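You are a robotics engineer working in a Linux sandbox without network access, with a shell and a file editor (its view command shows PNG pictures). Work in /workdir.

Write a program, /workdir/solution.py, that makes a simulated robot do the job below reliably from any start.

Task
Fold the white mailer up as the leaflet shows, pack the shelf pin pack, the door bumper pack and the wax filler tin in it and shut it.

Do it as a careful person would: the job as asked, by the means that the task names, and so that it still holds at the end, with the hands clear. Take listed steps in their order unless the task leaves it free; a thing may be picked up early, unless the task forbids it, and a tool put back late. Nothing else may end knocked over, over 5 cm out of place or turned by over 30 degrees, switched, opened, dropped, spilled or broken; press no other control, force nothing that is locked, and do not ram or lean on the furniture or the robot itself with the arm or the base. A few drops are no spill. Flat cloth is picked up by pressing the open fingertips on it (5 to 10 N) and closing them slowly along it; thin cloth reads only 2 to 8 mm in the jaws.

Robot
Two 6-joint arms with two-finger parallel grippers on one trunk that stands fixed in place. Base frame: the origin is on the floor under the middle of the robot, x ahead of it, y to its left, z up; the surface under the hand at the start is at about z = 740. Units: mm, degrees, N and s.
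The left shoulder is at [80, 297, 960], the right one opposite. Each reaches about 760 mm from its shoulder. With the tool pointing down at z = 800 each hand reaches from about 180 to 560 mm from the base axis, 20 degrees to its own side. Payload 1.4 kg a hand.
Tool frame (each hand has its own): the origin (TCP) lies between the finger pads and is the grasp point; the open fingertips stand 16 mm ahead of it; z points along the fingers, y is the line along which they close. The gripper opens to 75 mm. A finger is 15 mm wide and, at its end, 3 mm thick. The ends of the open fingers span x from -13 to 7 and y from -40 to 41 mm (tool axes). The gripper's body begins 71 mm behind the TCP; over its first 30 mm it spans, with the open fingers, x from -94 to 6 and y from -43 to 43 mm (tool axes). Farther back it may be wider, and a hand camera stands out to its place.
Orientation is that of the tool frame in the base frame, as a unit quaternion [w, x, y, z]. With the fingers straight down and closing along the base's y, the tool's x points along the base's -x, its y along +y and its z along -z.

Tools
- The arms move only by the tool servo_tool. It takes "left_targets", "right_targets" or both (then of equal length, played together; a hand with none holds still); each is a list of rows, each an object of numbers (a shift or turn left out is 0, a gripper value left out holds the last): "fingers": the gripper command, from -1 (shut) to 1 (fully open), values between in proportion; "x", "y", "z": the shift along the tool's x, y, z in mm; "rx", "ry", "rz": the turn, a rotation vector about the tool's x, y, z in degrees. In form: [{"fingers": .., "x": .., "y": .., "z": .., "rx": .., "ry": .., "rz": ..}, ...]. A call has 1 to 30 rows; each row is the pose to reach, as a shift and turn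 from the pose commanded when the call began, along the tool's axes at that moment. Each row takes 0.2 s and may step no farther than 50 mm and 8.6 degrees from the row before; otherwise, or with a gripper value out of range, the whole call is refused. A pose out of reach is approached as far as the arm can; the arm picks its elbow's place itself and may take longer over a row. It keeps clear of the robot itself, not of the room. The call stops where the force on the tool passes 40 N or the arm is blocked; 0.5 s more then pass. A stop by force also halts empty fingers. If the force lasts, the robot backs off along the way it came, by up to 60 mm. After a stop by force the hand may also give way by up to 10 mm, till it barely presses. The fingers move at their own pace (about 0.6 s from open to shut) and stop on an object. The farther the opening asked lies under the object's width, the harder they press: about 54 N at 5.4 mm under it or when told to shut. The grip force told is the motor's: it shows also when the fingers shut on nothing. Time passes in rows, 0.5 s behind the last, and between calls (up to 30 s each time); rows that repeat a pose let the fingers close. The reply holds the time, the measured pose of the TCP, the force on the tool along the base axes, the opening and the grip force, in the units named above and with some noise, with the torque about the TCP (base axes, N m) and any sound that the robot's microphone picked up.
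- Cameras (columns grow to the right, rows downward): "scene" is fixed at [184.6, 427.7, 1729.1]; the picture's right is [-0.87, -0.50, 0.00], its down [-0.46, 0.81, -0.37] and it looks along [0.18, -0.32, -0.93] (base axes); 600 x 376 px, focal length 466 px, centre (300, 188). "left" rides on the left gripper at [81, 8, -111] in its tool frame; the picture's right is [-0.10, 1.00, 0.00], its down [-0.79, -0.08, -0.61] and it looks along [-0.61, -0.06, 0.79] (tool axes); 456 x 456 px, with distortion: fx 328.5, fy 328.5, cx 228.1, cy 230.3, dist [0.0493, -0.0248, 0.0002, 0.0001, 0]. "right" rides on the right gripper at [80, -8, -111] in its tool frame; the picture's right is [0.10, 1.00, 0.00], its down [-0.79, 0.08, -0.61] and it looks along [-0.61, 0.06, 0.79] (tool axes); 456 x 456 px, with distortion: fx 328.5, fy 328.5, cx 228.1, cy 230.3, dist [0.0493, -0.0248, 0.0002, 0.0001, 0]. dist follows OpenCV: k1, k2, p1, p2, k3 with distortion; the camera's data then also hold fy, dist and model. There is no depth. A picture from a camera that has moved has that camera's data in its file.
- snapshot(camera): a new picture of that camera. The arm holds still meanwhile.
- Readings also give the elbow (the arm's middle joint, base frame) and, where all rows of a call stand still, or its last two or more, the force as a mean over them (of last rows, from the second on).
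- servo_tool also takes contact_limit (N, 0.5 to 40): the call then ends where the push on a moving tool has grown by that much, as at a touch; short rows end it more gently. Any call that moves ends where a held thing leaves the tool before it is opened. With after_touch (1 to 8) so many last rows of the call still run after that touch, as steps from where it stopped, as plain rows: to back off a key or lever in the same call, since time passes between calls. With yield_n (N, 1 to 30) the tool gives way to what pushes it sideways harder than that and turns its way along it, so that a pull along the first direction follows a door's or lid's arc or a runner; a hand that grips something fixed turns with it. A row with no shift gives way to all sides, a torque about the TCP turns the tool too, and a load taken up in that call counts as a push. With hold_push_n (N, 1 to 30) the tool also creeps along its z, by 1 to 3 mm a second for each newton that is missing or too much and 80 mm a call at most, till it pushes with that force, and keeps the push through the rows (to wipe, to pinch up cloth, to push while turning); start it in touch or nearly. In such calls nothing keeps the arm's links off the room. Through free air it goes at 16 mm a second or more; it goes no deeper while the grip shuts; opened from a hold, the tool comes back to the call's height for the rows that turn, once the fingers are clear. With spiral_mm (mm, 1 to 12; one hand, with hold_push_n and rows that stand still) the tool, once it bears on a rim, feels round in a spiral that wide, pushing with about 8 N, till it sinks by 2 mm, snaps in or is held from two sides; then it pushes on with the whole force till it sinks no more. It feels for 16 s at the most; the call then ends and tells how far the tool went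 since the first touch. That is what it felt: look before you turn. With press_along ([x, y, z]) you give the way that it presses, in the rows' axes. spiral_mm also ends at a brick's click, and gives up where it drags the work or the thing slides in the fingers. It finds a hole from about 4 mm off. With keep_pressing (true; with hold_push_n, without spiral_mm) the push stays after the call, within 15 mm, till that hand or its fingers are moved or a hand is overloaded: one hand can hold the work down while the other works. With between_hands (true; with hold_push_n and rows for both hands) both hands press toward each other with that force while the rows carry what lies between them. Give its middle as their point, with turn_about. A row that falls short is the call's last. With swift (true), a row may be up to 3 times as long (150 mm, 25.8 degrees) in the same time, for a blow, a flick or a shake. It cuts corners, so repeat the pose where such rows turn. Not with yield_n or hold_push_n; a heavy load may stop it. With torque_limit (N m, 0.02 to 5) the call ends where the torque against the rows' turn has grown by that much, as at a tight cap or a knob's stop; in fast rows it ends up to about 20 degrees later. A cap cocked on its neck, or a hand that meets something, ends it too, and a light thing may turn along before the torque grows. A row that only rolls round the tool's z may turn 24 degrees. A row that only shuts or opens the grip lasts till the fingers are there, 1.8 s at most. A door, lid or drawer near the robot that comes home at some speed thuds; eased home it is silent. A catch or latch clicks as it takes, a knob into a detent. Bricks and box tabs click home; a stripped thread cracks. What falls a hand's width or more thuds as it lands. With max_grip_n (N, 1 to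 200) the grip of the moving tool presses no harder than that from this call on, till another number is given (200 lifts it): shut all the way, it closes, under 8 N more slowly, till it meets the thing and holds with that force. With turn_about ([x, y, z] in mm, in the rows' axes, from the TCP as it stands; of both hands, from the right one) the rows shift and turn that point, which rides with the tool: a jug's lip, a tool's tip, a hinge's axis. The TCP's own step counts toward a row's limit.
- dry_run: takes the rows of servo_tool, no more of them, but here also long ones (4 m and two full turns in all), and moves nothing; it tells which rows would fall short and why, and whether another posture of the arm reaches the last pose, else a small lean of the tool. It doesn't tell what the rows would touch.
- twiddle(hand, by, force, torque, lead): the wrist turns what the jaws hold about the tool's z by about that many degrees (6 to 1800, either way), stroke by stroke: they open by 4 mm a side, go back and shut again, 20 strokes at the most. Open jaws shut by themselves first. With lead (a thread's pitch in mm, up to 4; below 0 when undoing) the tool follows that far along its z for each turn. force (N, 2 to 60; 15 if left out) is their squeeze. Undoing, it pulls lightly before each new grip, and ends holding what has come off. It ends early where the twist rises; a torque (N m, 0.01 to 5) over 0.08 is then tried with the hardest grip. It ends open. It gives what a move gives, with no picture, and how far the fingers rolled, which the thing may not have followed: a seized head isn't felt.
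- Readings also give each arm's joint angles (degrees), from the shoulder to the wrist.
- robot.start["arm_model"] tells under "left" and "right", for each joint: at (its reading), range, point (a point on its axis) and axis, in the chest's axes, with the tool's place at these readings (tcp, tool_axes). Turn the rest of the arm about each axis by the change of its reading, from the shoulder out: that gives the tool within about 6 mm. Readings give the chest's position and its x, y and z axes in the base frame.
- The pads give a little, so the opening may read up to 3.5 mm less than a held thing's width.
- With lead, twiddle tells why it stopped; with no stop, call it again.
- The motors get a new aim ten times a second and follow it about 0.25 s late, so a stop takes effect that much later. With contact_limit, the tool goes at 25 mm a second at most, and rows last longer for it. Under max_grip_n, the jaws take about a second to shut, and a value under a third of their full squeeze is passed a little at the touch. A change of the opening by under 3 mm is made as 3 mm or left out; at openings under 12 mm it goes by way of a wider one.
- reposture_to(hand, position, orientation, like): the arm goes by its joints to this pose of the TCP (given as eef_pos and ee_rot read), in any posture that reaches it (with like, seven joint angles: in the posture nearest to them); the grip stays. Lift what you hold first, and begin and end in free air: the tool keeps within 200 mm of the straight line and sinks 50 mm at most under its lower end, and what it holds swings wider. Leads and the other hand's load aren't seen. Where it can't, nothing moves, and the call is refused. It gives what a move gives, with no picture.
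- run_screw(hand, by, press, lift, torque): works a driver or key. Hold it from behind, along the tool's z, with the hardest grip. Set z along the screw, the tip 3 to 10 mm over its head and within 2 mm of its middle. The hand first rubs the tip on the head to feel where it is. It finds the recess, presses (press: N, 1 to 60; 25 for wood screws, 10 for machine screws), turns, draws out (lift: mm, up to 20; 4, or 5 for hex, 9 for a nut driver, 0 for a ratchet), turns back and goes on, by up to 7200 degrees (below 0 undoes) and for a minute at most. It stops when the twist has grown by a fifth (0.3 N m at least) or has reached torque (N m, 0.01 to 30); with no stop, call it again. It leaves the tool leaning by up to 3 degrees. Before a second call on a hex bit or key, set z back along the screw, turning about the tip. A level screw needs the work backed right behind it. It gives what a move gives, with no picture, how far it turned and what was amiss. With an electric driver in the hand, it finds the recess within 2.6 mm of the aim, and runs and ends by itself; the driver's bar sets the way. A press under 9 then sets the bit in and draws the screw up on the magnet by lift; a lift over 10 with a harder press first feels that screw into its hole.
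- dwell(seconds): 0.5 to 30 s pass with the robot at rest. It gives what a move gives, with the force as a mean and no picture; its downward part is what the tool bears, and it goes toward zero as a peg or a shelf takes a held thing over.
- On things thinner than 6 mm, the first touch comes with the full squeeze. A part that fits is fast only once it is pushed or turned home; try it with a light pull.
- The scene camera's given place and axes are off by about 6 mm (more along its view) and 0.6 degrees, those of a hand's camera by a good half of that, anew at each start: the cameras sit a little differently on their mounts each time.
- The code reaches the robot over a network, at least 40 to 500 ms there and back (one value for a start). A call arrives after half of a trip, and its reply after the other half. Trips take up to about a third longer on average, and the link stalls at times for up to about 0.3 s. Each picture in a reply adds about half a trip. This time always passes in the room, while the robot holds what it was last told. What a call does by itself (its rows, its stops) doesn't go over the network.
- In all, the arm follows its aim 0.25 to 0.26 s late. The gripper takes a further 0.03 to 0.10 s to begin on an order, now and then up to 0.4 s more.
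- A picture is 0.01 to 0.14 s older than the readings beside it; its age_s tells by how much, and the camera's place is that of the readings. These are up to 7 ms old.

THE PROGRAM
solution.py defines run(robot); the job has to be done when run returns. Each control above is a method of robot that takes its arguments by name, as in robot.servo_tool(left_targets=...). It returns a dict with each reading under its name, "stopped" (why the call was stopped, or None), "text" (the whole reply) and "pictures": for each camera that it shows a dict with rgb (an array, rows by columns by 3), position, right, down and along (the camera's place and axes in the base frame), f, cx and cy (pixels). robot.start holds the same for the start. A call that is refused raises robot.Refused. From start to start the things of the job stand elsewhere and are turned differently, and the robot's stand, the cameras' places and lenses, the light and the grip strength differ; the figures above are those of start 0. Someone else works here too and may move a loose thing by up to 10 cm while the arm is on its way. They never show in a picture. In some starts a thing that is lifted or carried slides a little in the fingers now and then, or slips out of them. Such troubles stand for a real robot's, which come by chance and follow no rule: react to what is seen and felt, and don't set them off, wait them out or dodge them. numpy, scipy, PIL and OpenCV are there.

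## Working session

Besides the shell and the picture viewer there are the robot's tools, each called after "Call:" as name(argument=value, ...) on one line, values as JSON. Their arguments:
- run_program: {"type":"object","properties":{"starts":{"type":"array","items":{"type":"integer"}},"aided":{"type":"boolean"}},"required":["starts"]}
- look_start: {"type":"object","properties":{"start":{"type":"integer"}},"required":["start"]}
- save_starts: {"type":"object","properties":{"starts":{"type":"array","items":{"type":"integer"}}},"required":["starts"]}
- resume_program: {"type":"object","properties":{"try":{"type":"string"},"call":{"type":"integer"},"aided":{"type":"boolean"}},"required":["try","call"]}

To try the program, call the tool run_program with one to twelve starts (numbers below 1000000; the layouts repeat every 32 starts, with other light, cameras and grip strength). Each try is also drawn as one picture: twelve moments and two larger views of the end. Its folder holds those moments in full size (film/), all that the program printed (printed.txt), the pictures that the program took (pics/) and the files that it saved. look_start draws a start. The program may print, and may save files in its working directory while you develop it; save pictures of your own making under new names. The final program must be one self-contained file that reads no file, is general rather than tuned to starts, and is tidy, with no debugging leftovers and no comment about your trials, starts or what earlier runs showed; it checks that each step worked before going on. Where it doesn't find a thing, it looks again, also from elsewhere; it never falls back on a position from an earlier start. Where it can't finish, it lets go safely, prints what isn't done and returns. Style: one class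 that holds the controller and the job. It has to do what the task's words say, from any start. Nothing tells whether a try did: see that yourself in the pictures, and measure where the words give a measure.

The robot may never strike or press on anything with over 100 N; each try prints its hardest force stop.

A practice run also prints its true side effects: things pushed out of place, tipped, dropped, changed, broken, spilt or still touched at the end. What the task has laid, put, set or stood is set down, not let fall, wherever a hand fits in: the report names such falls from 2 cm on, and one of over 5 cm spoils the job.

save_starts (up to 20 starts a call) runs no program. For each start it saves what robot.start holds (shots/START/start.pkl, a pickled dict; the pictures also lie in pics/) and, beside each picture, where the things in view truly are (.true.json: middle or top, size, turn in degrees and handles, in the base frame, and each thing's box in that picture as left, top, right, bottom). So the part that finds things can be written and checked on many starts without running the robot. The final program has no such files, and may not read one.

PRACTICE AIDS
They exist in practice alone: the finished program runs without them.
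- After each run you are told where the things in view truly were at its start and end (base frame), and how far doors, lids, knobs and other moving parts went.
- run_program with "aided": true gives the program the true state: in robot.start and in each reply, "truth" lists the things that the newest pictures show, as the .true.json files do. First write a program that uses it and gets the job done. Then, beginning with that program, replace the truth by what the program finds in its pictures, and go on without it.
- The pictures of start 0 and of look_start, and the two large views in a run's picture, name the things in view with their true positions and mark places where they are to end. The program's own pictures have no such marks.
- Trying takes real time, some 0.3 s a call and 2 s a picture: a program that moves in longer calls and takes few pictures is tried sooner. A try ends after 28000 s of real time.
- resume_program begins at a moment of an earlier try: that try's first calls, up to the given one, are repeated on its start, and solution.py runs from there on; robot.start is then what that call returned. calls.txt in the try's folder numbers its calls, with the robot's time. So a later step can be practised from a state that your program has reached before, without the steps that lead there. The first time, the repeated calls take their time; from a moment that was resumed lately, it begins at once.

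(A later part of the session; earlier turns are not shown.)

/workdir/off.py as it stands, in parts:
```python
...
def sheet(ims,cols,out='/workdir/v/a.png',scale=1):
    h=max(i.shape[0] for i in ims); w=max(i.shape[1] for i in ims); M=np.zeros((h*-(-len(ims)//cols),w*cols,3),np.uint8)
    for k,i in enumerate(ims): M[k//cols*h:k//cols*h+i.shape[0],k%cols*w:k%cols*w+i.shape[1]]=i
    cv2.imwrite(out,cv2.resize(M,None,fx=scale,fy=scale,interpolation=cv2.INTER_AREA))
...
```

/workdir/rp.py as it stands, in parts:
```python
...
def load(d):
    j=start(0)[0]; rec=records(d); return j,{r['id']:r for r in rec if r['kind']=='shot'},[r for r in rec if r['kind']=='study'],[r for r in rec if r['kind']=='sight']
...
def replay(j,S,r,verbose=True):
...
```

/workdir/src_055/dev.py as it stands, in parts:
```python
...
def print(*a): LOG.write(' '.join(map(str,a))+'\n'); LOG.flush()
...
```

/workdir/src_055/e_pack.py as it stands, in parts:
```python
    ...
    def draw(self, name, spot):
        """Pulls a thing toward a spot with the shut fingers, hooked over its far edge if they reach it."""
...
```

```bash
cd /workdir; cat src/d_steps.py
```

```text
    # ---------------------------------------------------------------- moving the mailer

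    def footprint(self, box):
        """Outlines of all panels, seen from above."""
        return [apply(self.panel(name, box=box), np.c_[outline, np.zeros(len(outline))])[:, :2].astype(np.float32)
                for name, (_, _, outline) in PANELS.items()]

    def swept(self, path):
        return [outline for box in path for outline in self.footprint(box)]

    def route(self, start, stops):
        """Poses that lead the mailer through stops (x, y, yaw), kept between the robot's bench
        and whatever stands at the back of the table."""
        path, at = [], unflat(start)
        for stop in stops:
            change = np.array(stop) - at
            change[2] = wrap(change[2] - 30) + 30
            n = int(max(abs(change[2]) / 8, norm(change[:2]) / 25)) + 1
            for x, y, yaw in at + np.outer(np.arange(1, n + 1) / n, change):
                xs = np.vstack(self.footprint(flat(0, 0, yaw)))[:, 0]
                path.append(flat(np.clip(x, 176 - xs.min(), self.far - xs.max()), y, yaw))
            at = at + change
        return path

    def plan_turn(self):
        """A way for the blank to where the left hand can fold its front wall, as clear of the things as can be."""
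        def merit(route):
            outlines = self.swept(route)
            return sum(min(room_at(place, outlines), 46) for place in self.things.values())

        x, y, yaw = unflat(self.box)
        return max((self.route(self.box, [(x, aside, yaw)] * int(aside > y + 10)
                               + [(max(410, self.near + 70), aside, np.interp(aside, [150, 300], [-5, 20]))])
                    for aside in np.arange(150, self.left - 85, 15)), key=merit)

    def pointing(self, hand, p):
        """Tool pose that points down at p and leans toward the shoulder as far as the reach calls for."""
        back = np.array([60, 300 * SIGN[hand]]) - p[:2]
        return shift(*p) @ tool(heading(back) - 70 * SIGN[hand], np.interp(norm(back), [330, 680], [0, 52]), heading(back))

    def drag(self, path):
        """Slides the flat blank along as much of a path as two pressed fingertips can do at one go."""
        path, options = [self.box] + path, {}
        spots = [(x, y) for x in (-200, -125, -60, 0, 60, 125, 200) for y in (-95, -30, 30, 95, 185, 270)
                 if abs(x) <= (200 if abs(y) < 50 else 125 if y < 100 else 60 if y < 200 else 0)]
        for hand in SIGN:
            options[hand] = []
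            for spot in spots:
                poses, balls = [], []
                for p in (apply(box, (*spot, 2)) for box in path):
                    q, room = self.reach(hand, self.pointing(hand, p))
                    if room < 15 or clearance({hand: q}) < 20 or p[0] < self.near + 18 or p[1] > self.left - 15:
                        break
                    poses.append(self.place(hand, q))
                    balls.append(spheres(hand, links(hand, q)))
                options[hand].append((np.array(spot), poses, balls))
        best = (0, 0, None)
        for a, left, left_balls in options[L]:
            for b, right, right_balls in options[R]:
                gaps = [min((norm(p[:, None] - q) - r[:, None] - s).min(), p[0, 1] - q[0, 1] - 60)
                        for (p, r), (q, s) in zip(left_balls, right_balls)]
                n = np.argmax(np.array(gaps + [0]) < 25)
                best = max(best, (n, -abs(norm(a - b) - 240) - norm(a + b - (0, 90)) / 4, {L: left[:n], R: right[:n]}),
                           key=lambda choice: choice[:2])
        n, _, poses = best
        if n < 2:
            raise Trouble('the hands find no hold to slide the blank')
        self.travel({h: shift(z=14) @ poses[h][0] for h in SIGN}, {L: 0, R: 0}, max_grip_n=20)
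        self.look(L, R)
        if norm(unflat(inv(path[0]) @ self.box)) > 8:
            return
        self.move_both({h: poses[h][:1] for h in SIGN}, step=5)
        self.play({h: [self.q[h]] * 4 for h in SIGN}, forces={h: (0, 0, -7) for h in SIGN})
        with suppress(Trouble):
            for i in range(1, n, 3):
                goals = {h: poses[h][i:i + 3] for h in SIGN}
                ways = {h: unit(apply(goals[h][-1], TIP) - apply(poses[h][i - 1], TIP)) for h in SIGN}
                self.move_both(goals, forces={h: 4.5 * ways[h] - (0, 0, 7) for h in SIGN}, step=10, wait=1)
                self.box = path[min(i + 2, n - 1)]
                self.note(f'dragged {i}/{n}/{len(path)} {unflat(self.box)}', L)
                self.note('dragged', R)
        self.play({h: [self.joints(h)] * 2 for h in SIGN}, forces={h: (0, 0, 0) for h in SIGN})
        self.move_both({h: [self.raised(self.aim(h), 100)] for h in SIGN})
        self.look(L, R, doubt=14)

    def carry(self, hands, stops):
        """Slides the mailer through poses (x, y, yaw) by what the hands hold of it."""
        held, path, at = {h: inv(self.box) @ self.aim(h) for h in hands}, [self.box], unflat(self.box)
        for stop in stops:
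            n = int(abs(stop[2] - at[2]) / 10) + 1
            path += [flat(*(at + (np.array(stop) - at) * (i + 1) / n)) for i in range(n)]
            at = np.array(stop, float)
        self.move_both({h: [shift(z=3) @ B @ held[h] for B in path] + [path[-1] @ held[h]] for h in hands},
                       forces={h: (0, 0, 0) for h in hands}, step=16, swing=4)
        self.box = path[-1]

    def hold_down(self, hand, x, y, lean):
        """Pins the mailer to the table with shut fingertips at (x, y) of the box frame."""
        def at(height):
            return self.box @ shift(x, y, height) @ tool(-90, lean)

        self.approach(hand, lambda: at(14), 0, max_grip_n=20)
        self.move(hand, at(2), step=6)
        self.press(hand, 14)

    def take(self, hand, newtons, thickness=2.4):
        """Shuts the fingers on the faces of a flap or wall."""
        if abs(self.grip(hand, newtons) - thickness) > 1.3 + thickness / 6:
            raise Trouble(f'the {hand} hand has not got hold of the card')
        self.note('gripped', hand)

    def let_go(self, hand, gap=26, rise=45):
        if norm(self.force[hand]):
            self.relax(hand)
        self.fingers(hand, gap)
        self.move(hand, self.aim(hand) @ shift(z=-rise))

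    # ---------------------------------------------------------------- folding

    def pinch_up(self, hand, name, width, tilt, along=0, lean=0):
        """Creases a flap that lies on the table or stands at a slope: one fingertip presses on
        the crease, the other takes the flap's edge, and the hand tilts about the first."""
        start = self.angle[name]
        behind, spare = (2.5, 7) if start < 10 else (5.5, 14)
        span = width * cos(start) + behind - 0.5
        wide = min(74, span + spare)
        level, share = (-np.degrees(3 / wide), 0.25) if start < 10 else (2, 0)

        def at(t, gap, height=0.0):
            return self.across(self.hinge(name), -behind, 0.5 + height, t, along, lean, gap / 2)

        self.approach(hand, lambda: at(level, wide, 16 + width * sin(start)), wide, flap=name, max_grip_n=16)
        self.move(hand, at(level, wide, 8), step=12)
        self.settle(hand)
        self.move(hand, at(level, wide), step=4)
        self.contact[hand] = apply(inv(at(level, wide)) @ at(level, 2 * share * wide), TIP)
        self.press(hand, 16, 5)
        for newtons in (16, 21, 26) if start < 10 else ():       # till the fingertip has slid over the crease
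            self.move(hand, at(level, span - 2), gap=width - 4.5, wait=4, max_grip_n=newtons)
            self.note('squeezed', hand)
            if self.opening(hand) < width + 0.8:
                break
        self.move(hand, at(level, span - 2), gap=0, wait=4, max_grip_n=11)
        self.note('pinched', hand)
        span = max(self.opening(hand) + 2, span - 8)
        self.contact[hand] = apply(inv(at(level, span)) @ at(level, 0), TIP)
        self.move(hand, [at(t, span) for t in np.linspace(level, tilt, 9)[1:]], swing=4)
        self.note('tilted', hand)
        self.dwell(3)
        free = min(74, width + 12)
        self.move(hand, at(tilt, free), gap=75, force=(0, 0, -4), wait=1)
        self.move(hand, [at(tilt, free, 8), at(tilt / 2, free, 14), at(0, free, 18)], force=(0, 0, 0))
        self.move(hand, at(0, free, 60))
        self.bent(name, 0.6 * (start + tilt) - 7)
        self.measure(hand, name)

    def crease(self, hand, name, width, along, lean, least):
        """Pinches a flap up till it stays at some angle."""
        for _ in range(9):
            if self.angle[name] >= least:
                return
            self.pinch_up(hand, name, width, 66 if self.angle[name] >= 10 else 46 if least > 20 else 52, along, lean)
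        raise Trouble(f'the {name} flap takes no crease')

    def take_flap(self, hand, name, depth, along, leans):
        """Takes a raised flap by its faces. Tells the hand's pose in the flap's frame, after the
        mailer's place and the flap's angle have been taken from it."""
        def at(more, lean, out=0.0):
            a = self.angle[name] + more
            return self.across(self.hinge(name), (depth + out) * cos(a), (depth + out) * sin(a), a - 90, along, lean)

        way = self.choose(hand, list(product((2, 8, 14, 20), leans)), lambda *way: [at(*way, 36), at(*way)])
        self.travel({hand: at(*way, 36)}, {hand: 40}, 70)
        self.move(hand, at(*way), step=8)
        self.take(hand, 35)
        T = inv(self.hinge(name)) @ self.actual(hand)
        x, _, z = apply(T, TIP)
        self.angle[name] = heading([-T[0, 2], -T[2, 2]])
        self.box = shift(*(x - z * cos(self.angle[name]) / sin(self.angle[name])) * self.hinge(name)[:3, 0]) @ self.box
        return inv(self.panel(name)) @ self.actual(hand)

    def stand_up(self, hand, name, width, along, leans, least, most):
        """Folds a flap so far over that it springs back to upright."""
        self.crease(hand, name, width, along, leans[0], 34)
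        peak = 154
        for _ in range(5):
            if least <= self.angle[name] <= most:
                return
            top = peak if self.angle[name] < least else most - 15
            held = self.take_flap(hand, name, width - 30, along, leans)
            H = self.hinge(name)
            self.move(hand, [H @ ry(-a) @ held for a in np.linspace(self.angle[name], top, 20)], force=(0, 0, -4), wait=1)
            self.note('over', hand)
            self.dwell(8)
            self.move(hand, [H @ ry(-a) @ held for a in np.linspace(top, 92, 12)[1:]], force=(0, 0, 0))
            self.let_go(hand)
            self.bent(name, 88, 8)
            if name == 'front':
                for side in SIGN:
                    self.bent(side + ' front ear', -20, 8)
            self.measure(hand, name)
            if top == peak:
                peak = np.clip(peak + (87 - self.angle[name]) / 0.6, 140, 166)
        raise Trouble(f'the {name} flap does not stay upright')

    def twist(self, hand, name, at):
        """Takes a flap by its faces, leads it far over through the poses `at` its angles, and back to square."""
        start = self.angle[name]
        self.move(hand, at(start), step=10)
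        self.take(hand, 32)
        self.bent(name, 40)
        self.move(hand, [at(a) for a in np.linspace(start, 153.5, 24)[1:]], swing=7.5, wait=1)
        self.note('over', hand)
        if self.opening(hand) < 1:
            raise Trouble(f'the {name} has slipped from the fingers')
        self.dwell(8)
        self.move(hand, [at(a) for a in np.linspace(153.5, 92, 10)[1:]], swing=7.5)
        self.let_go(hand, 23)
        self.bent(name, 88.5, 7)

    def twist_in(self, hand, name):
        """Takes an ear of the upright front wall from above and rolls it about its crease."""
        def at(a, rise=0.0):
            H = self.hinge(name)
            up = np.sign(H[2, 1])
            return H @ ry(-a) @ shift(34, up * (38 + rise)) @ rx(-90 * up) @ tool(180)

        self.approach(hand, lambda: at(self.angle[name], 45), 36, 93, name)
        self.twist(hand, name, at)
        self.measure(hand, name)

    def fin(self, hand, a, slant, back=0.0):
        """Tool pose that holds the back ear on the hand's side while the back wall stands at `a`."""
        aside = SIGN[hand] * (90 + 26 * cos(self.angle[hand + ' back ear']))
        return self.hinge('back') @ ry(-a) @ shift(30, aside, 26) @ ry(90 - slant) @ tool(180) @ shift(z=-back)

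    def raise_back(self, hand):
        """Turns the back wall upright by the ear on the hand's side and keeps it there, pressed
        to the table. It takes two grips, as the wrist cannot follow a whole right angle."""
        def at(*where):
            return self.fin(hand, *where)

        for _ in range(4):
            start = self.angle['back']
            slant, = self.choose(hand, [(k,) for k in range(44, 92, 2)],
                                 lambda k: [at(start, k), self.raised(at(start, k, 36), 75)], room=4)
            top = min(92, 144 - slant)
            self.approach(hand, lambda: at(start, slant, 36), 30, height=75)
            self.move(hand, at(start, slant), step=8)
            self.take(hand, 50)
            self.contact[hand] = apply(inv(self.aim(hand)) @ self.hinge('back'), [0, 90 * SIGN[hand], 0])
            self.move(hand, [at(a, slant) for a in np.linspace(start, top, 16)[1:]], force=(0, 0, -1), wait=1)
            self.note(f'raised {slant}', hand)
            if top == 92:
                return self.bent('back', 88, 4)
            self.dwell(5)
            self.bent('back', 0.6 * top - 6, 8)
            self.move(hand, [at(a, slant) for a in np.linspace(top, self.angle['back'], 7)[1:]], force=(0, 0, 0))
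            self.let_go(hand, rise=36)
            self.measure(hand, 'back')
        raise Trouble('the back wall does not come up')

    def lift_side(self, hand):
        """Takes the creased inner wall by its faces and swings the whole side upright."""
        def at(a, most, lean, reach=36.0):
            slope = min(a + max(self.angle[hand + ' inner'] + 3, 34), most)
            x, z = 71.8 * cos(a) + reach * cos(slope), 71.8 * sin(a) + reach * sin(slope)
            return self.across(self.hinge(hand + ' outer'), x, z, slope - 90, 0, lean)

        if self.angle[hand + ' outer'] > 25:
            return self.approach(hand, lambda: self.across(self.hinge(hand + ' outer'), 50, 135, -20, 0, 24), 50, 135)
        way = self.choose(hand, list(product((104, 96, 89, 82), (24, 18, 30))),
                          lambda *way: [at(0, *way, 90), at(0, *way), at(85, *way)], over=18)
        self.approach(hand, lambda: at(0, *way, 90), 28, flap=hand + ' inner')
        self.move(hand, at(0, *way), step=10)
        self.take(hand, 30)
        self.bent(hand + ' outer', 20, 2)
        self.move(hand, [at(a, *way) for a in range(5, 86, 5)], step=12)
        self.note(f'lifted {way}', hand)
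        self.dwell(4)
        self.move(hand, [at(a, *way) for a in range(75, 44, -10)], step=14)
        self.fingers(hand, 50)
        self.move(hand, at(45, *way, 85))
        self.bent(hand + ' outer', {L: 42, R: 36}[hand], 6)
        self.bent(hand + ' top', 2)
        self.doubt[hand + ' top'], self.doubt[hand + ' inner'] = 2, 6

    def roll_side(self, hand):
        """One finger pushes the inner wall over the top while the other drops outside the outer
        wall; the palm then presses the tabs home as the jaws close on both walls."""
        self.look(hand)
        H, rest = self.hinge(hand + ' outer'), self.angle[hand + ' outer']
        bend = self.angle[hand + ' inner'] + self.angle[hand + ' top'] + 1

        def at(outer, bent, tilt, gap, lean, along, off=2.0):
            bent = max(bent, bend)
            frame = ry(-outer) @ shift(65) @ ry(-bent / 4) @ shift(6.8) @ ry(-bent * 3 / 4)
            x, _, z = apply(frame, (50, 0, -off))
            return self.across(H, x, z, -tilt, along, lean, gap / 2)

        over = [(rest, bend, 45, 58, 25, 10, 22), (rest, bend, 48, 58, 28, 14), (60, bend + 3, 48, 60, 34, 20),
                (80, bend + 8, 46, 64, 40, 23), (92, 45, 42, 68, 45, 24), (93, 70, 30, 70, 47, 24), (93, 95, 16, 66, 47, 24),
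                (92, 120, 6, 56, 47, 24), (91, 140, 0, 42, 47, 24), (90, 155, 0, 30, 47, 24)]
        self.move(hand, [shift(z=35) @ at(*over[0]), at(*over[0])], gap=58)
        self.move(hand, [at(*k) for k in over[1:]], gap=[k[3] for k in over[1:]], step=9, swing=4)
        self.note('rolled', hand)
        for part, angle in (('outer', 50), ('top', 30), ('inner', 75)):        # where they spring to if let go
            self.bent(f'{hand} {part}', angle)
        self.move(hand, self.across(H, -3.25, 16, 0, 24, 47), gap=[10], step=3, wait=2, force=(0, 0, -3), max_grip_n=50)
        for tries, lean in enumerate((0, 0, 2, 2, -6)):
            if lean and hand == L:
                crease = self.hinge('back')
                self.move(R, crease @ ry(lean) @ inv(crease) @ self.aim(R), wait=2)
            if self.latch(hand, tries % 2):
                break
        else:
            raise Trouble(f'the {hand} side does not click into its slots')
        for part, angle in (('outer', 90), ('top', 80), ('inner', 100), ('front ear', 90), ('back ear', 90)):
            self.fix(f'{hand} {part}', angle)
        self.fix('front', 89.5)
        self.fix('back', 90)

    def latch(self, hand, squeezed):
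        """Presses a rolled side down with the palm while the jaws guide its walls, just wide
        enough or lightly squeezing; tells whether it clicks."""
        def bear(newtons):
            sunk = apply(self.actual(hand), PALM)[2] - apply(T, PALM)[2]
            self.move(hand, shift(z=sunk) @ T, force=self.box[:3, :3] @ (0, newtons / 5, -newtons), wait=5)
            self.note(newtons, hand)

        self.heard = ''
        self.take(hand, 50, 8.6)
        self.relax(hand)
        self.relax(hand)
        self.fingers(hand, 15, 3)
        self.contact[hand] = PALM
        T = shift(*self.box[:3, 1] * (-36 - apply(inv(self.box) @ self.aim(hand), PALM)[1])) @ self.aim(hand)
        bear(6)
        for tries in range(5):
            if tries:
                self.fingers(hand, 15, 4)
            self.fingers(hand, 0 if squeezed else 9.8, 8 if squeezed else 6, max_grip_n=4 if squeezed else 14)
            self.note('jaws', hand)
            if self.opening(hand) < 10.5 and self.reply[hand + '_grip_force'] < 10:
                break
        for newtons in (13, 18, 22, 25, 28, 31, 34, 37):
            if 'click' not in self.heard and norm(self.reply[hand + '_force']) < 31:
                bear(newtons)
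        self.press(hand, 8, 4)
        return 'click' in self.heard

    def take_wall(self, hand):
        """Takes the finished side wall on the hand's side from above."""
        def at(rise=0.0):
            return self.across(self.hinge(hand + ' outer'), -3.4, 44 + rise, 0, -14, 26)

        self.approach(hand, lambda: at(40), 36)
        self.move(hand, at(), step=10)
        self.take(hand, 40, 8.6)

    # ---------------------------------------------------------------- the steps

    def step_calibrate(self):
        shots = self.calibrate()
        self.near = self.table_edge(shots)
        corners = np.vstack(self.footprint(self.box))
        self.far, self.left = max(corners[:, 0].max(), 685), max(corners[:, 1].max(), 340)
        self.bench = (385, np.clip(self.left - 200, 170, 205), -90)
        self.find(*SIZES)
        self.right = min(self.table_side(shots) + 52, -80)
        self.things = {name: self.things[name] for name in SIZES}

    def to_bench(self):
        return [(400, self.bench[1] + 30, -50), self.bench]

    def step_clear(self):
        """Puts aside the things that lie where the blank is to go."""
        enough = dict.fromkeys(self.things, 44)
        for _ in range(10):
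            route = self.plan_turn()
            now, turning = self.footprint(self.box), self.swept(route)
            behind = np.float32([(520, -30), (900, -30), (900, 300), (520, 300)])       # the raised lid will bar this
            later = self.swept(self.route(route[-1], self.to_bench())) + [behind]
            name = next((name for name, place in self.things.items() if room_at(place, later) < enough[name]
                         or room_at(place, turning) < min(enough[name], room_at(place, now) - 4)), None)
            if name is None:
                return
            outlines = now + turning + later
            enough[name] = min(44, room_at(self.fetch(name, outlines), outlines) - 10)
        raise Trouble('there is no room to fold the blank')

    def step_turn(self):
        """Turns the blank till its front wall lies to the right, where the left hand can fold it."""
        for _ in range(8):
            route = self.plan_turn()
            if (abs(unflat(inv(self.box) @ route[-1])) < (20, 30, 10)).all():
                return self.park(R)
            self.drag(route)
        raise Trouble('the blank does not turn')

    def step_front(self):
        self.stand_up(L, 'front', 64.3, -35, (0, 6, 12, 18), 84.5, 90)

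    def step_carry(self):
        """Slides the blank by its front wall to where both hands reach it."""
        for _ in range(4):
            off = unflat(inv(flat(*self.bench)) @ self.box)
            if (abs(off) < (10, 12, 4)).all():
                return
            self.take_flap(L, 'front', 34, -35, (0, 6, 12, 18))
            self.carry([L], self.to_bench()[int(off[2] < 45):])
            self.let_go(L)
            self.doubt['front'] = 6
            self.look(L, doubt=8)
        raise Trouble('the blank does not get to its place')

    def step_front_ears(self):
        self.hold_down(R, 200, 25, 38)
        for name in (R + ' front ear', L + ' front ear'):
            for _ in range(3):
                if self.angle[name] < 75:
                    self.twist_in(L, name)
            if self.angle[name] < 75:
                raise Trouble(f'the {name} does not stay in')

    def step_crease_sides(self):
        self.park(R)
        for side in (R, L):
            self.crease(L, side + ' inner', 65, 33, 10, 15)

    def step_back_ears(self):
        for side in (R, L):
            self.stand_up(L, side + ' back ear', 55.9, 34, (16, 22), 78, 97)

    def step_left_side(self):
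        """Raises the back wall, hands it over to the right hand and rolls the left side round both ears."""
        if self.angle[L + ' outer'] == 90:
            return
        self.hold_down(R, 128, -25, 42)
        self.raise_back(L)
        self.press(L, 5)
        self.approach(R, lambda: self.fin(R, 90, 44, 50), 34, doubt=12)
        self.move(R, self.fin(R, 90, 44), step=8)
        self.take(R, 50)
        self.contact[R] = apply(inv(self.aim(R)) @ self.hinge('back'), [0, -90, 0])
        self.carry([L, R], [(412, self.bench[1], -90)])
        self.let_go(L)
        H = self.hinge('back')
        self.move(R, H @ ry(4) @ inv(H) @ self.aim(R), force=(0, 0, -10), wait=3)
        self.note('held', R)
        self.lift_side(L)
        self.roll_side(L)
        self.grip(L, 30)
        self.let_go(R)

    def step_right_side(self):
        """Holds the mailer by its finished side and rolls the other."""
        if self.angle[R + ' outer'] == 90:
            return
        if self.gap[L]:
            self.take_wall(L)
        self.lift_side(R)
        self.carry([L], [(max(385, self.near + 50), 120, -90)])
        self.press(L, 10)
        self.roll_side(R)
        self.let_go(R, 24)
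        self.let_go(L, 24)
        self.park(L)
```

```bash
cd /workdir; cat src/e_pack.py src/f_lid.py
```

```text
    # ---------------------------------------------------------------- packing

    @staticmethod
    def clasp(x, y, way, lean, tilt=0):
        """Tool pose that holds a thing on the table at (x, y) and leans to the heading `way`."""
        return flat(x, y, way) @ shift(z=5 + abs(tilt) * 0.4) @ rx(tilt) @ shift(-lean / 6) @ tool(0, lean)

    def gate(self):
        """A pose beside the box from which the right hand gets both into it and round its lid."""
        return shift(z=110) @ self.clasp(385, -150, 195, 30)

    def fits(self, T, rise=55, margin=8):
        """Whether the right hand gets from the gate down to a pose without touching the mailer."""
        (low, room), (high, more) = self.reach(R, T), self.reach(R, shift(z=rise) @ T)
        return (min(room, more) > margin - 5 and headroom(T) > 18 and clearance({**self.q, R: low}) > margin
                and not self.touches(R, [low, *np.linspace(high, self.reach(R, self.gate())[0], 8)], margin))

    def crowds(self, name, points):
        """Whether another thing lies at one of these points."""
        others = [np.float32(outline_of(key, yaw) + (x, y)) for key, (x, y, yaw) in self.things.items() if key != name]
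        return any(room_at(p, [other]) < 5 for p in points for other in others)

    def hemmed(self, name, x, y, way):
        """Whether another thing is in the way of the fingers that take this one."""
        aside = np.outer((1, -1), SIZES[name][0] / 2 + np.array([6, 16])).flat
        return self.crowds(name, apply(flat(x, y, way), cuboid((-12, 0, 10), aside, [0])))

    def clasps(self, name, *spot):
        """The (heading, lean) with which the right hand can take a thing where it lies or at a spot, the easiest first."""
        x, y, yaw = spot + tuple(self.things[name][len(spot):])
        home = heading([60 - x, -300 - y])
        ways = home + np.arange(-80, 81, 20) if name == TIN else (yaw + 90, yaw - 90)
        options = [(way, lean) for way in ways if not self.hemmed(name, x, y, way)
                   for lean in range(0, 37, 6) if self.fits(self.clasp(x, y, way, lean))]
        return sorted(options, key=lambda option: abs(wrap(option[0] - home)) + abs(option[1] - 27))

    def holds(self, name):
        return abs(self.opening(R) - SIZES[name][0]) < 8

    def close_look(self, name, span=60):
        """Measures a thing's place with the hand's camera; tells whether it is about where it was."""
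        before = self.things[name]
        if not self.sight(name, [self.shoot(R)], before[:2], span):
            self.move(R, self.gate(), by_joints=True)
            self.find(name)
            return False
        return norm(np.subtract(self.things[name], before)[:2]) < 15

    def pick(self, name, way, lean):
        """Takes a thing from the table to the gate; tells whether it arrived."""
        turned = self.things[name][2]
        self.travel({R: shift(z=55) @ self.clasp(*self.things[name][:2], way, lean)}, {R: 75}, height=55)
        if not self.close_look(name):
            return False
        x, y, yaw = self.things[name]
        T = self.clasp(x, y, way + (wrap(2 * (yaw - turned)) / 2 if name != TIN else 0), lean)
        if not self.fits(T, margin=0):
            return False
        self.move(R, shift(z=24) @ T, gap=SIZES[name][0] + 24)
        self.settle(R)
        self.move(R, T, step=8, wait=1)
        if apply(self.actual(R), TIP)[2] > apply(T, TIP)[2] + 7:        # a finger has landed on something
            self.note('landed', R)
            self.move(R, [shift(z=55) @ T, self.gate()], by_joints=True)
            self.find(*self.things)
            return False
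        self.grip(R, 18)
        self.note('gripped', R)
        self.load = (name, T)
        self.move(R, shift(z=55) @ T, step=15)
        if self.holds(name):
            self.move(R, self.gate(), by_joints=True, step=24)
        return self.holds(name)

    def put(self, name, T, height):
        """Sets the held thing down from a height; tells whether it was still held then."""
        self.move(R, shift(z=height) @ T, by_joints=True, step=24)
        self.settle(R)
        if not self.holds(name):
            return False
        self.move(R, shift(z=10) @ T, step=14)
        self.move(R, T, step=4, wait=1)
        self.note('down', R)
        held, self.load = self.holds(name), None
        self.fingers(R, SIZES[name][0] + 9, 3)
        self.move(R, shift(z=height) @ T, step=18)
        return held

    def free_spot(self, name, outlines, lean):
        """The nearest place right of the mailer where a thing is out of the way and in easy reach. It
        is set down there with the hand at some lean or, with none, slid there."""
        start, shoulder = np.array(self.things[name][:2]), np.array([60, -300])
        others = [other[:2] for key, other in self.things.items() if key != name]

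        def merit(p):
            room = [norm(p - np.array(other)) - 35 for other in others]
            room += [norm(np.linspace(start, p, 12) - other).min() - 10 for other in others if lean is None]
            return min(*room, room_at(p, outlines), 55) - norm(p - start) / 100 - max(0, norm(p - shoulder) - 470) / 6

        spots = product(np.arange(max(self.near + 45, 260), 570, 10.0), np.arange(self.right, -30, 10.0))
        for spot in sorted(spots, key=merit, reverse=True):
            way = heading(shoulder - spot)
            if (not self.hemmed(name, *spot, way) and all(self.fits(self.clasp(*spot, way, k)) for k in (24, 30, lean or 24))
                    and (lean or self.clasps(name, *spot))):
                return spot
        self.things[name] = self.things.pop(name)       # the others go first and make room
        raise Trouble(f'there is no room for the {name}')

    def draw(self, name, spot):
        """Pulls a thing toward a spot with the shut fingers, hooked over its far edge if they reach it."""
        start, (width, length, height) = np.array(self.things[name][:2]), SIZES[name]
        way, home = spot - start, heading((60, -300) - start)
        slant = 0 if name == TIN else heading(way) - self.things[name][2]
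        edge = 0.5 / max(abs(cos(slant)) / width, abs(sin(slant)) / length)
        poses = (shift(*start - beyond * unit(way), TABLE + height - under) @ tool(home + aside + roll, lean, home + aside)
                 for beyond, under in ((edge + 7, 4), (edge - 8, 0), (0, 0), (-10, 0))
                 for lean in (20, 32, 44, 52, 58, 63, 5, -15) for aside in (0, 20, 40) for roll in (0, 85, -85))
        T = next((T for T in poses if not self.crowds(name, [apply(T, TIP)])
                  and all(self.fits(shift(*way * k / 5) @ T, 18) for k in range(6))), None)
        if T is None:
            raise Trouble(f'the {name} lies out of reach')
        self.travel({R: shift(z=18) @ T}, {R: 0}, height=height + 14, max_grip_n=20)
        if self.close_look(name) and norm(self.things[name][:2] - start) < 10:
            self.move(R, T, step=5)
            self.press(R, 4)
            self.note('hooked', R)
            self.move(R, shift(*way) @ T, force=(*2.6 * unit(way), -4), step=12, wait=1)
            self.note('drawn', R)
            self.relax(R)
            self.move(R, shift(*-6 * unit(way), 45) @ self.aim(R))

    def fetch(self, name, outlines):
        """Brings a thing to a spot clear of some outlines, turned for an easy grip, or else the
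        thing that hems it in; tells the spot."""
        x, y, yaw = self.things[name]
        if name != TIN and self.hemmed(name, x, y, yaw + 90):
            nearest = sorted(self.things, key=lambda other: norm(np.subtract(self.things[other][:2], (x, y))))[1]
            name = nearest if self.clasps(nearest) else name
        options = self.clasps(name)
        spot = self.free_spot(name, outlines, max(options[0][1], 12) if options else None)
        self.note(f'fetch {name} to {spot} by {options[:1]}')
        if not options:
            self.draw(name, spot)
        elif self.pick(name, *options[0]):
            self.put(name, self.clasp(*spot, heading([60 - spot[0], -300 - spot[1]]), max(options[0][1], 12)), 55)
        self.move(R, self.gate(), gap=75, by_joints=True, step=42, swing=8)
        self.find(name)
        return spot

    def inside(self, name):
        return (abs(apply(inv(self.box), (*self.things[name][:2], 0))[:2]) < (85, 60)).all()

    def pack(self, name):
        x, y, way, (least, most), tilt = BERTHS[name]
        for _ in range(8):
            options = [option for option in self.clasps(name) if least - 6 <= option[1] <= most + 6]
            if not options:
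                self.fetch(name, self.footprint(self.box))
                continue
            grasp = min(options, key=lambda option: abs(option[1] - np.clip(option[1], least, most)))
            self.note(f'{name} {grasp}')
            if self.pick(name, *grasp):
                self.look()
                T = shift(z=3.5) @ self.clasp(*apply(self.box, (x, y, 0))[:2], unflat(self.box)[2] + way,
                                              np.clip(grasp[1], least, most), tilt)
                beside = shift(-25, -150, 95) @ T
                self.move(R, beside, by_joints=True, step=24)
                done = self.put(name, T, 95)
                seen = self.sight(name, [self.shoot(R)], apply(T, TIP)[:2], 40)
                self.move(R, beside)
                if done or (seen and self.inside(name)):
                    self.move(R, self.gate(), by_joints=True, step=42, swing=8)
                    return self.things.pop(name)
            self.move(R, self.gate(), gap=75, by_joints=True, step=42, swing=8)
            self.find(name)
            if self.inside(name):
                return self.things.pop(name)
        raise Trouble(f'the {name} does not get into the mailer')

    def step_pack(self):
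        self.travel({R: self.gate()}, {R: 75})
        self.look(R)
        self.find(*self.things)
        for name in list(self.things):
            self.pack(name)
            self.report()

    # ---------------------------------------------------------------- shutting

    def pin(self, hand):
        """Holds the box down with shut fingers laid on the front end of a side wall."""
        def at(rise=0.0):
            side = 90 + 105 * SIGN[hand]
            return self.box @ shift(-80 * SIGN[hand], -34, 69 + rise) @ tool(side + 110 * SIGN[hand], 57, side)

        if norm(self.force[hand]):
            return
        self.approach(hand, lambda: at(14), 0, max_grip_n=20)
        self.move(hand, at(10))
        self.settle(hand)
        self.move(hand, at(), step=5)
        self.press(hand, 9)
        self.note('pinned', hand)

    def fold_wing(self, hand):
        name = hand + ' wing'

        def at(a, back=0.0):
            H = self.hinge(name)
            up = np.sign(H[2, 1])
            return H @ ry(-a) @ shift(36, up * 82) @ rx(-90 * up) @ tool(0, 38) @ shift(z=-back)

        self.approach(hand, lambda: at(self.angle[name], 45), 40, 185, name)
        self.twist(hand, name, at)
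        self.look(hand)

    def step_wings(self):
        self.doubt.setdefault('lid', 3)
        for hand, other in ((R, L), (L, R)):
            if self.angle[hand + ' wing'] >= 82:
                continue
            self.take_wall(hand)
            x, y, yaw = {L: (378, 30, -95), R: (372, -12, -81)}[hand]
            self.carry([hand], [(max(x, self.near + 42), y, yaw)])
            self.let_go(hand, 30, 40)
            self.move(hand, shift(0, 60 * SIGN[hand], 20) @ self.aim(hand))
            self.look(hand, doubt=8)
            self.pin(other)
            for _ in range(3):
                if self.angle[hand + ' wing'] < 82:
                    self.fold_wing(hand)
            if self.angle[hand + ' wing'] < 82:
                raise Trouble(f'the {hand} wing does not stay in')
            self.fix(hand + ' wing', self.angle[hand + ' wing'])
            if hand == R:
                self.park(R, L)

    def step_tuck(self):
        def at(lid, a, back=0.0, along=0):
            H = self.hinge('tuck', {**self.angle, 'lid': lid})
            return self.across(H, (38 + back) * cos(a), (38 + back) * sin(a), a - 90, along, 40)

        if self.angle['tuck'] > 35:
            return
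        self.pin(R)
        self.approach(L, lambda: at(self.angle['lid'], self.angle['tuck'], 14, -100), 50, height=215)
        lid, start = self.angle['lid'], self.angle['tuck']
        self.move(L, at(lid, start), step=14)
        self.take(L, 35)
        self.move(L, [at(*stage) for stage in np.linspace((lid, start), (-14, 90), 16)[1:]], wait=1)
        self.note('over', L)
        self.dwell(7)
        self.move(L, [at(*stage) for stage in np.linspace((-14, 90), (3, 47), 7)[1:]])
        self.fingers(L, 30)
        self.move(L, at(3, 47, 28))
        self.bent('lid', 0, 4)
        self.bent('tuck', 46, 8)
        self.look(L, R)
        self.move(L, shift(-20, 0, 25) @ self.aim(L))
        if self.angle['tuck'] <= 35:
            raise Trouble('the tuck takes no crease')

    def jaws(self, lid, bend, depth, slack=0.0, reach=34):
        """Tool pose and opening with one fingertip on the tuck and the other behind the lid,
        `depth` under their crease."""
        near, far = apply(ry(-bend), (reach, 0, -1.5))[::2], np.array([-depth, -1.5 - slack])
        H = self.hinge('tuck', {**self.angle, 'lid': lid})
        return self.across(H, *near, heading(far - near), 0, 32, norm(far - near) / 2), norm(far - near)

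    def thumb(self, lid, tilt=0, gap=58):
        """Tool pose with one fingertip on the lid and the other free before it."""
        H = self.hinge('tuck', {**self.angle, 'lid': lid})
        return self.across(H, -36, -1.5, tilt - lid - 90, 0, 32, -gap / 2)

    def lower_lid(self):
        """Clamps the tuck under the lid between the fingers and leads it down behind the front wall."""
        def follow(down, *stages):
            poses, gaps = zip(*(self.jaws(max(angle, min(angle + lid - 3, 58)), *rest) for angle, *rest in stages))
            self.move(L, list(poses), gap=list(gaps), force=(0, 0, -down), step=5, swing=3, wait=1)
            self.note(f'{stages[-1]}', L)

        self.pin(R)
        lid, bend = self.angle['lid'], self.angle['tuck']
        first = (bend, -34 * cos(bend), 14)
        T, gap = self.jaws(lid, *first)
        self.travel({L: shift(-50, 0, 40) @ T}, {L: gap}, 215, max_grip_n=40)
        self.move(L, [shift(-20, 0, 32) @ T, shift(z=14) @ T])
        self.settle(L)
        closing = [(12, 72, -10, 15), (12, 90, 0, 15), (13, 105, 11, 12), (15, 120, 23, 6), (18, 135, 35), (18, 140, 36)]
        follow(0, (2, *first), (10, bend + 8, -34 * cos(bend + 8), 14))
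        follow(2, *(stage for stage in closing if stage[1] > min(bend + 8, 130)))
        if apply(self.actual(L), TIP)[2] > apply(self.aim(L), TIP)[2] + 24:
            self.bent('lid', lid)
            self.bent('tuck', 50)
            raise Trouble('a finger is caught on the edge of the lid')
        follow(2, (26, 132, 36), (36, 124, 36))
        self.travel({R: shift(0, -60, 30) @ self.aim(R)}, height=85)
        follow(3, (50, 118, 36), (62, 115, 36))
        follow(3, (74, 112, 36))
        T = self.aim(L)
        self.close_in({L: T}, (6, 6, 12))
        self.note('closed in', L)
        lead = self.aim(L) @ inv(T)
        self.bent('lid', 50)
        self.bent('tuck', 76)
        self.move(L, [lead @ self.thumb(75, 25, 48), lead @ self.thumb(76, 10)], gap=[48, 58], step=4, swing=3, wait=1)
        self.note('released', L)
        self.move(L, [lead @ self.thumb(82), lead @ self.thumb(90)], step=4, swing=3, wait=1)

    def step_lid(self):
        """Shuts the lid, presses it home and sees whether it stays."""
        if self.angle['lid'] < 62 and self.doubt['lid'] <= 4:
            self.lower_lid()
        else:
            self.approach(L, lambda: shift(z=25) @ self.thumb(self.angle['lid']), 58, 170)
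            self.move(L, [self.thumb(a) for a in np.linspace(self.angle['lid'], 90, 5)], step=4, swing=3, wait=1)
        self.note('down', L)
        self.press(L, 7, 5)
        self.press(L, 15, 6)
        self.note('pressed', L)
        height = apply(self.actual(L), TIP)[2] - TABLE
        self.move(L, shift(z=70) @ self.aim(L), force=(0, 0, 0), step=8)
        self.park(R)
        self.fix('lid', 91)
        self.fix('tuck', 88)
        with suppress(Trouble):
            if 55 < height < 72 and self.look(L, doubt=8) > 0.58:
                return self.park(L)
        self.bent('lid', 52)
        self.bent('tuck', 58)
        raise Trouble('the lid does not stay shut')

    # ---------------------------------------------------------------- the job

    def withdraw(self):
        """Sets down or lets go of what the hands hold and takes them aside."""
        self.told = dict.fromkeys(SIGN)
        for hand in SIGN:
            with suppress(Trouble):
                self.relax(hand)
        if self.load and self.gap[R] == 0 and self.holds(self.load[0]):
            with suppress(Trouble):
                self.move(R, [self.raised(self.aim(R), 100), self.gate()], by_joints=True, step=24)
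                self.put(*self.load, 55)
        self.load = None
        for hand in SIGN:
            if norm((self.aim(hand) - self.aside(hand))[:3, 3]) > 20:
                with suppress(Trouble):
                    self.let_go(hand, min(75, self.opening(hand) + 22))
                with suppress(Trouble):
                    self.move(hand, self.raised(self.aim(hand), 120))
                self.travel({hand: self.aside(hand)}, height=0)

    def recover(self):
        """Finds out anew how the mailer and the things lie."""
        self.withdraw()
        if self.left:
            self.doubt = dict.fromkeys(self.doubt, 20)
            self.look(doubt=12)
            with suppress(Trouble):
                self.measure(L if self.box[1, 3] > 0 else R, *self.doubt)
            self.withdraw()

    def attempt(self, step):
        """Carries out a step, anew if it meets with trouble."""
        for tries in range(1, 4):
            try:
                if tries > 1:
                    self.recover()
                return step()
            except (Trouble, self.robot.Refused) as trouble:
                self.troubled(trouble)
                if tries == 3:
                    raise

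    def run(self):
        """Takes the steps in their order. If one fails for good, lets go and tells what is not done."""
        steps = [(self.step_calibrate, 'find the blank and the things'),
                 (self.step_clear, 'make room'),
                 (self.step_turn, 'turn the blank'),
                 (self.step_front, 'raise the front wall'),
                 (self.step_carry, 'bring the blank before both hands'),
                 (self.step_front_ears, 'fold the front ears in'),
                 (self.step_crease_sides, 'crease the sides'),
                 (self.step_back_ears, 'fold the back ears in'),
                 (self.step_left_side, 'raise the back wall and lock the left side'),
                 (self.step_right_side, 'lock the right side'),
                 (self.step_pack, 'pack the things'),
                 (self.step_wings, "fold the lid's wings in"),
                 (self.step_tuck, 'crease the tuck'),
                 (self.step_lid, 'shut the lid')]
        for k, (step, _) in enumerate(steps):
            try:
                self.attempt(step)
            except (Trouble, self.robot.Refused) as trouble:
                with suppress(Trouble, self.robot.Refused):
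                    self.withdraw()
                print(f'Gave up: {trouble}. Not done: {", ".join(words for _, words in steps[k:])}.')
                return
        print('The mailer is folded, packed and shut.')


def run(robot):
    Job(robot).run()
```

```bash
cd /workdir; grep -n "== right_side" runs/055_start156/log.txt; sed -n '/== right_side/,$p' runs/055_start156/log.txt | cut -c1-220 | tail -50; head -20 runs/055_start156/log.txt | cut -c1-200;  ls runs/055_start156/pics | grep scene.png | tail -12
```

```text
114:== right_side [347] t=668
== right_side [347] t=668
[351] look lift_side 0.50 e[10.2 -2.4 -1.4] back=90(+3~0) ri=29(+3~2)  B(416,170,-92,0)
[353] gripped r [192 -4 18] e[-2 -4 -3] F[1 -1 2] g2.2/31 ri:30 rt:3
[354] lifted (96, 24) r [109 -6 105] e[13 -6 -4] F[7 -4 0] g2.2/31 ri:27 ro:70
[362] look roll_side 0.53 e[10.9  0.3 -1.3] back=90(+3~0) ro=36(+0~6)? ri=29(+1~6)  B(372,124,-88,0) ro:37
[365] rolled r [80 25 32] e[-1 1 4] F[0 -2 4] g27.7/1 ri:140 ro:90 rt:10
  [366] !! stopped in row 7 (right hand): the held thing left the tool; the comma 
[368] gripped r [89 24 17] e[-1 0 0] F[0 0 6] g8.2/49 ri:122 rt:57
[372] 6 r [87 24 15] e[-3 -6 -2] F[1 -3 8] g15.4/0 rfe:90 rt:52
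[373] jaws r [89 24 15] e[-1 -6 -3] F[0 -3 6] g9.6/3 ri:120 rt:59
[374] 13 r [90 24 13] e[0 -6 -3] F[1 -5 15] g9.1/1 ri:118 rt:61
[375] 18 r [90 25 12] e[0 -5 -3] F[-1 -6 20] g9.3/1 ri:110 rt:70
  [376] !!  click, click
[376] 22 r [90 25 10] e[1 -5 -3] F[0 -7 25] g9.4/2 B(374,124,-88,0) ri:99 back:89 rt:81
== pack [385] t=744
[389] look step_pack 0.56 e[ 4.8  0.9 -0.3] 
[391] sight shel [ 497. -211.  144.] e[-1.  1.  1.]
[391] sight door [ 649. -148.   34.] e[  1.   1. -11.]
[391] sight wax  NONE 
[394] sight wax  NONE 
[397] sight wax  NONE 
[400] sight wax  [ 354. -235.    0.] e[-2. -1.  0.]
[400] shelf pin pack (234, 30) 
[402] sight shel [ 497. -213.  142.] e[-1. -1. -1.]
[407] gripped r [336 110 3] e[-1 -1 -2] F[1 -1 1] g43.8/16
  [410] TROUBLE the mailer is not to be seen @ study:776 study:1914 look:757 pack:1616 step_pack:1638
[413] then l [-280 -99 197] e[-2 1 -3] F[0 0 -1] g23.8/0
[413] then r [272 2 116] e[-1 -1 1] F[0 3 -1] g43.8/15
[421] down r [335 109 3] e[-2 -2 -2] F[0 1 2] g43.8/15
  [428] TROUBLE the mailer is not to be seen @ study:776 study:1914 look:757 recover:1812
[431] then l [-281 -99 197] e[0 0 0] F[-1 -1 -1] g23.8/0
[431] then r [521 -126 199] e[0 -2 -1] F[1 2 1] g74.9/0
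  [434] TROUBLE the mailer is not to be seen @ study:776 study:1914 look:757 recover:1812
[437] then l [-281 -100 196] e[0 -1 -1] F[0 -2 -1] g23.8/0
[437] then r [522 -127 198] e[0 -1 -1] F[-1 -1 0] g74.9/0
  File study:776 < study:1914 < look:757 < recover:1812 < attempt:1822 < run:1951
Trouble('the mailer is not to be seen')
== calibrate [0] t=0
[2] look calibrate 0.97 e[ 0.5 -5.2  0.1]  B(383,93,-84,0)
[33] look calibrate 0.97 e[ 0.4 -4.7  0. ] 
  bias [ 0.6 -0.3  0. ] L [-0.1  0.1  0.2  2.4 -1.1 -0.9] R [-0.2  0.4  0.1  0.6 -0.4 -4.6] edge 252.0
[35] sight shel NONE 
[35] sight door [ 653. -145.   24.] e[  5.   4. -21.]
[35] sight wax  [ 354. -236.    0.] e[-2. -2.  0.]
[38] sight shel [ 498. -209.  144.] e[0. 3. 1.]
  side -237.0
== clear [38] t=62
== turn [38] t=62
[42] look drag 0.95 
[45] dragged 1/14/14 [383.6 150.  -83.8] l [-141 86 3] e[-16 -9 1] F[2 -1 3] g0.6/0 B(384,147,-82,0)
[45] dragged r [116 29 2] e[-9 -1 0] F[5 -3 7] g0.2/0
[46] dragged 4/14/14 [391.5 150.  -60.2] l [-136 84 2] e[-11 -11 0] F[4 2 7] g0.3/0 B(398,150,-63,0)
[46] dragged r [123 37 3] e[-2 7 1] F[-1 -3 4] g0.2/0
[47] dragged 7/14/14 [399.5 150.  -36.5] l [-135 86 2] e[-10 -9 0] F[3 4 6] g1.0/2 B(407,155,-45,0)
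[47] dragged r [123 35 4] e[-2 5 2] F[1 -3 6] g0.0/0
[48] dragged 10/14/14 [409.2 150.  -12.9] l [-134 90 1] e[-9 -5 -1] F[3 2 7] g1.0/2 B(409,155,-30,0)
[48] dragged r [119 39 3] e[-6 9 1] F[-2 -5 7] g0.0/0
391_scene.png
419_scene.png
421_scene.png
424_scene.png
427_scene.png
430_scene.png
441_scene.png
442_scene.png
459_scene.png
460_scene.png
465_scene.png
466_scene.png
```

```bash
cd /workdir; cat > t51.py <<'E'
import glob,json,numpy as np,pickle
from off import *
rows=[]
for d in sorted(glob.glob('runs/05[345]_start*'))+sorted(glob.glob('shots/*')):
    try: c=json.load(open(d+'/pics/000_scene.json'))
    except Exception as e: 
        g=glob.glob(d+'/pics/*scene.json')
        if not g: continue
        c=json.load(open(g[0]))
    rows.append((d,np.array(c['position']),np.array(c['along']),c['f']))
for d,p,a,f in rows: print(d[-12:],p.round(),(p+a*(740-p[2])/a[2])[:2].round(),round(f))
E
python3 t51.py
```

```text
/053_start64 [ 253.  363. 1762.] [379.  95.] 454
/053_start65 [ 280.  324. 1714.] [429.  35.] 451
/053_start66 [ 349.  274. 1719.] [467.   5.] 403
/053_start68 [ 333.  297. 1827.] [457.  95.] 508
/053_start71 [ 321.  819. 1448.] [497.  81.] 500
/053_start72 [ 357.  122. 1811.] [438.  16.] 426
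/053_start74 [ 283.  168. 1756.] [457. -84.] 447
/053_start77 [ 286.  308. 2100.] [531.  -7.] 516
/053_start84 [ 162.  512. 1585.] [458. -77.] 400
/053_start85 [ 391.  297. 1759.] [474. 108.] 422
/053_start88 [ 192. 1059. 1534.] [492. -70.] 516
/053_start93 [ 343.  414. 1798.] [508. 109.] 447
054_start101 [ 267.  158. 1783.] [430. -22.] 501
054_start102 [ 232.  360. 1790.] [385. 116.] 502
054_start105 [ 451.   -0. 1742.] [631.  45.] 457
054_start107 [ 252.  189. 1775.] [375. -40.] 465
054_start110 [ 309.  182. 1835.] [449.  94.] 476
054_start113 [ 322.  228. 1741.] [473.  16.] 430
054_start117 [ 224. -120. 1813.] [447.  88.] 311
054_start118 [ 281.  120. 1839.] [491.  20.] 354
054_start122 [ 432.  320. 1784.] [522.  94.] 487
054_start123 [ 139.  -44. 1724.] [422.  86.] 351
054_start125 [ 339.  282. 1838.] [518.  96.] 479
/054_start99 [ 212.  318. 1763.] [345.  70.] 454
055_start140 [ 253.  358. 1750.] [418.  65.] 462
055_start143 [ 129.  383. 2128.] [466.  29.] 516
055_start144 [ 127. -141. 2224.] [528.  65.] 516
055_start146 [ 353.  236. 1762.] [472.  -2.] 471
055_start147 [ 390.  287. 1699.] [525. -67.] 408
055_start151 [ 293.  297. 1716.] [407.  14.] 469
055_start153 [ 225.  619. 1507.] [580.  -3.] 412
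055_start155 [ 160.  -71. 2095.] [444.  70.] 489
055_start156 [ 296.  724. 1430.] [456. -23.] 499
055_start157 [ 322. -241. 1810.] [499. 213.] 516
055_start158 [  87.  855. 1797.] [390. -75.] 516
055_start159 [ 274.  459. 1724.] [414.  78.] 430
shots/0 [ 185.  428. 1729.] [378.  89.] 466
shots/1 [  86.   32. 1688.] [451.  83.] 376
shots/10 [ 313.  306. 1723.] [459. -62.] 454
shots/11 [ 101.  201. 2104.] [409. -62.] 516
shots/12 [ 262.  400. 1739.] [423.  63.] 458
shots/13 [ 226.  394. 2017.] [537. -17.] 516
shots/14 [ 294.  169. 1817.] [499.  69.] 516
shots/15 [ 314.  235. 1838.] [483.  54.] 516
shots/16 [ 118. -336. 2194.] [526. 108.] 516
shots/17 [ 341.  106. 1830.] [432. -39.] 430
shots/18 [ 204.  404. 2060.] [480.  -7.] 516
shots/19 [ 386.  146. 1732.] [528. -58.] 403
shots/2 [ 345.  113. 1741.] [449.  23.] 369
shots/20 [  45.  970. 1551.] [ 566. -100.] 516
shots/21 [ 314.  325. 1795.] [483. 106.] 446
shots/22 [ 295.  337. 1683.] [488.  40.] 412
shots/23 [ 259.  283. 1716.] [405.  14.] 470
shots/24 [ 306.  387. 1697.] [428.   4.] 454
shots/25 [ 389.  175. 1762.] [499.  -2.] 426
shots/26 [ 417.  326. 1788.] [519.  99.] 497
shots/27 [ 212. -158. 1849.] [479.   6.] 399
shots/28 [ 288.  305. 1731.] [420. -35.] 433
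shots/29 [ 253. -587. 1579.] [535. 301.] 516
shots/3 [ 114.  207. 2117.] [386.  44.] 516
shots/30 [ 277.  231. 1772.] [355. -18.] 510
shots/31 [ 269. -144. 1841.] [357.  14.] 302
shots/4 [ 250.  239. 1812.] [493.  38.] 498
shots/5 [ 184. -353. 1830.] [424. 115.] 516
shots/6 [  94.  611. 2061.] [402. 120.] 516
shots/7 [ 239.  -32. 1763.] [415.  86.] 298
shots/8 [ 340.  149. 1808.] [441.   2.] 456
shots/9 [ 382.  138. 1730.] [555.  -6.] 401
```

```bash
cd /workdir; cat > t50.py <<'E'
from rp import *
j,S,T,_=load('055_start156')
ims=[]
for r in T:
    if r['ids'][-1][0] in (351,362,389,410):
        shots,bad=replay(j,S,r)
        ims+=[draw(j,s,1,f'{s.id}') for s in shots]
sheet(ims,4,scale=.8)
E
python3 t50.py
```

```text
351 lift_side  e[10.2 -2.4 -1.4]
362 roll_side  e[10.8  0.1 -1. ] ri=29(+1~6)
389 step_pack  e[ 4.8  1.  -0.2]
410 pack  e[-104.9   66.8   40. ]
```

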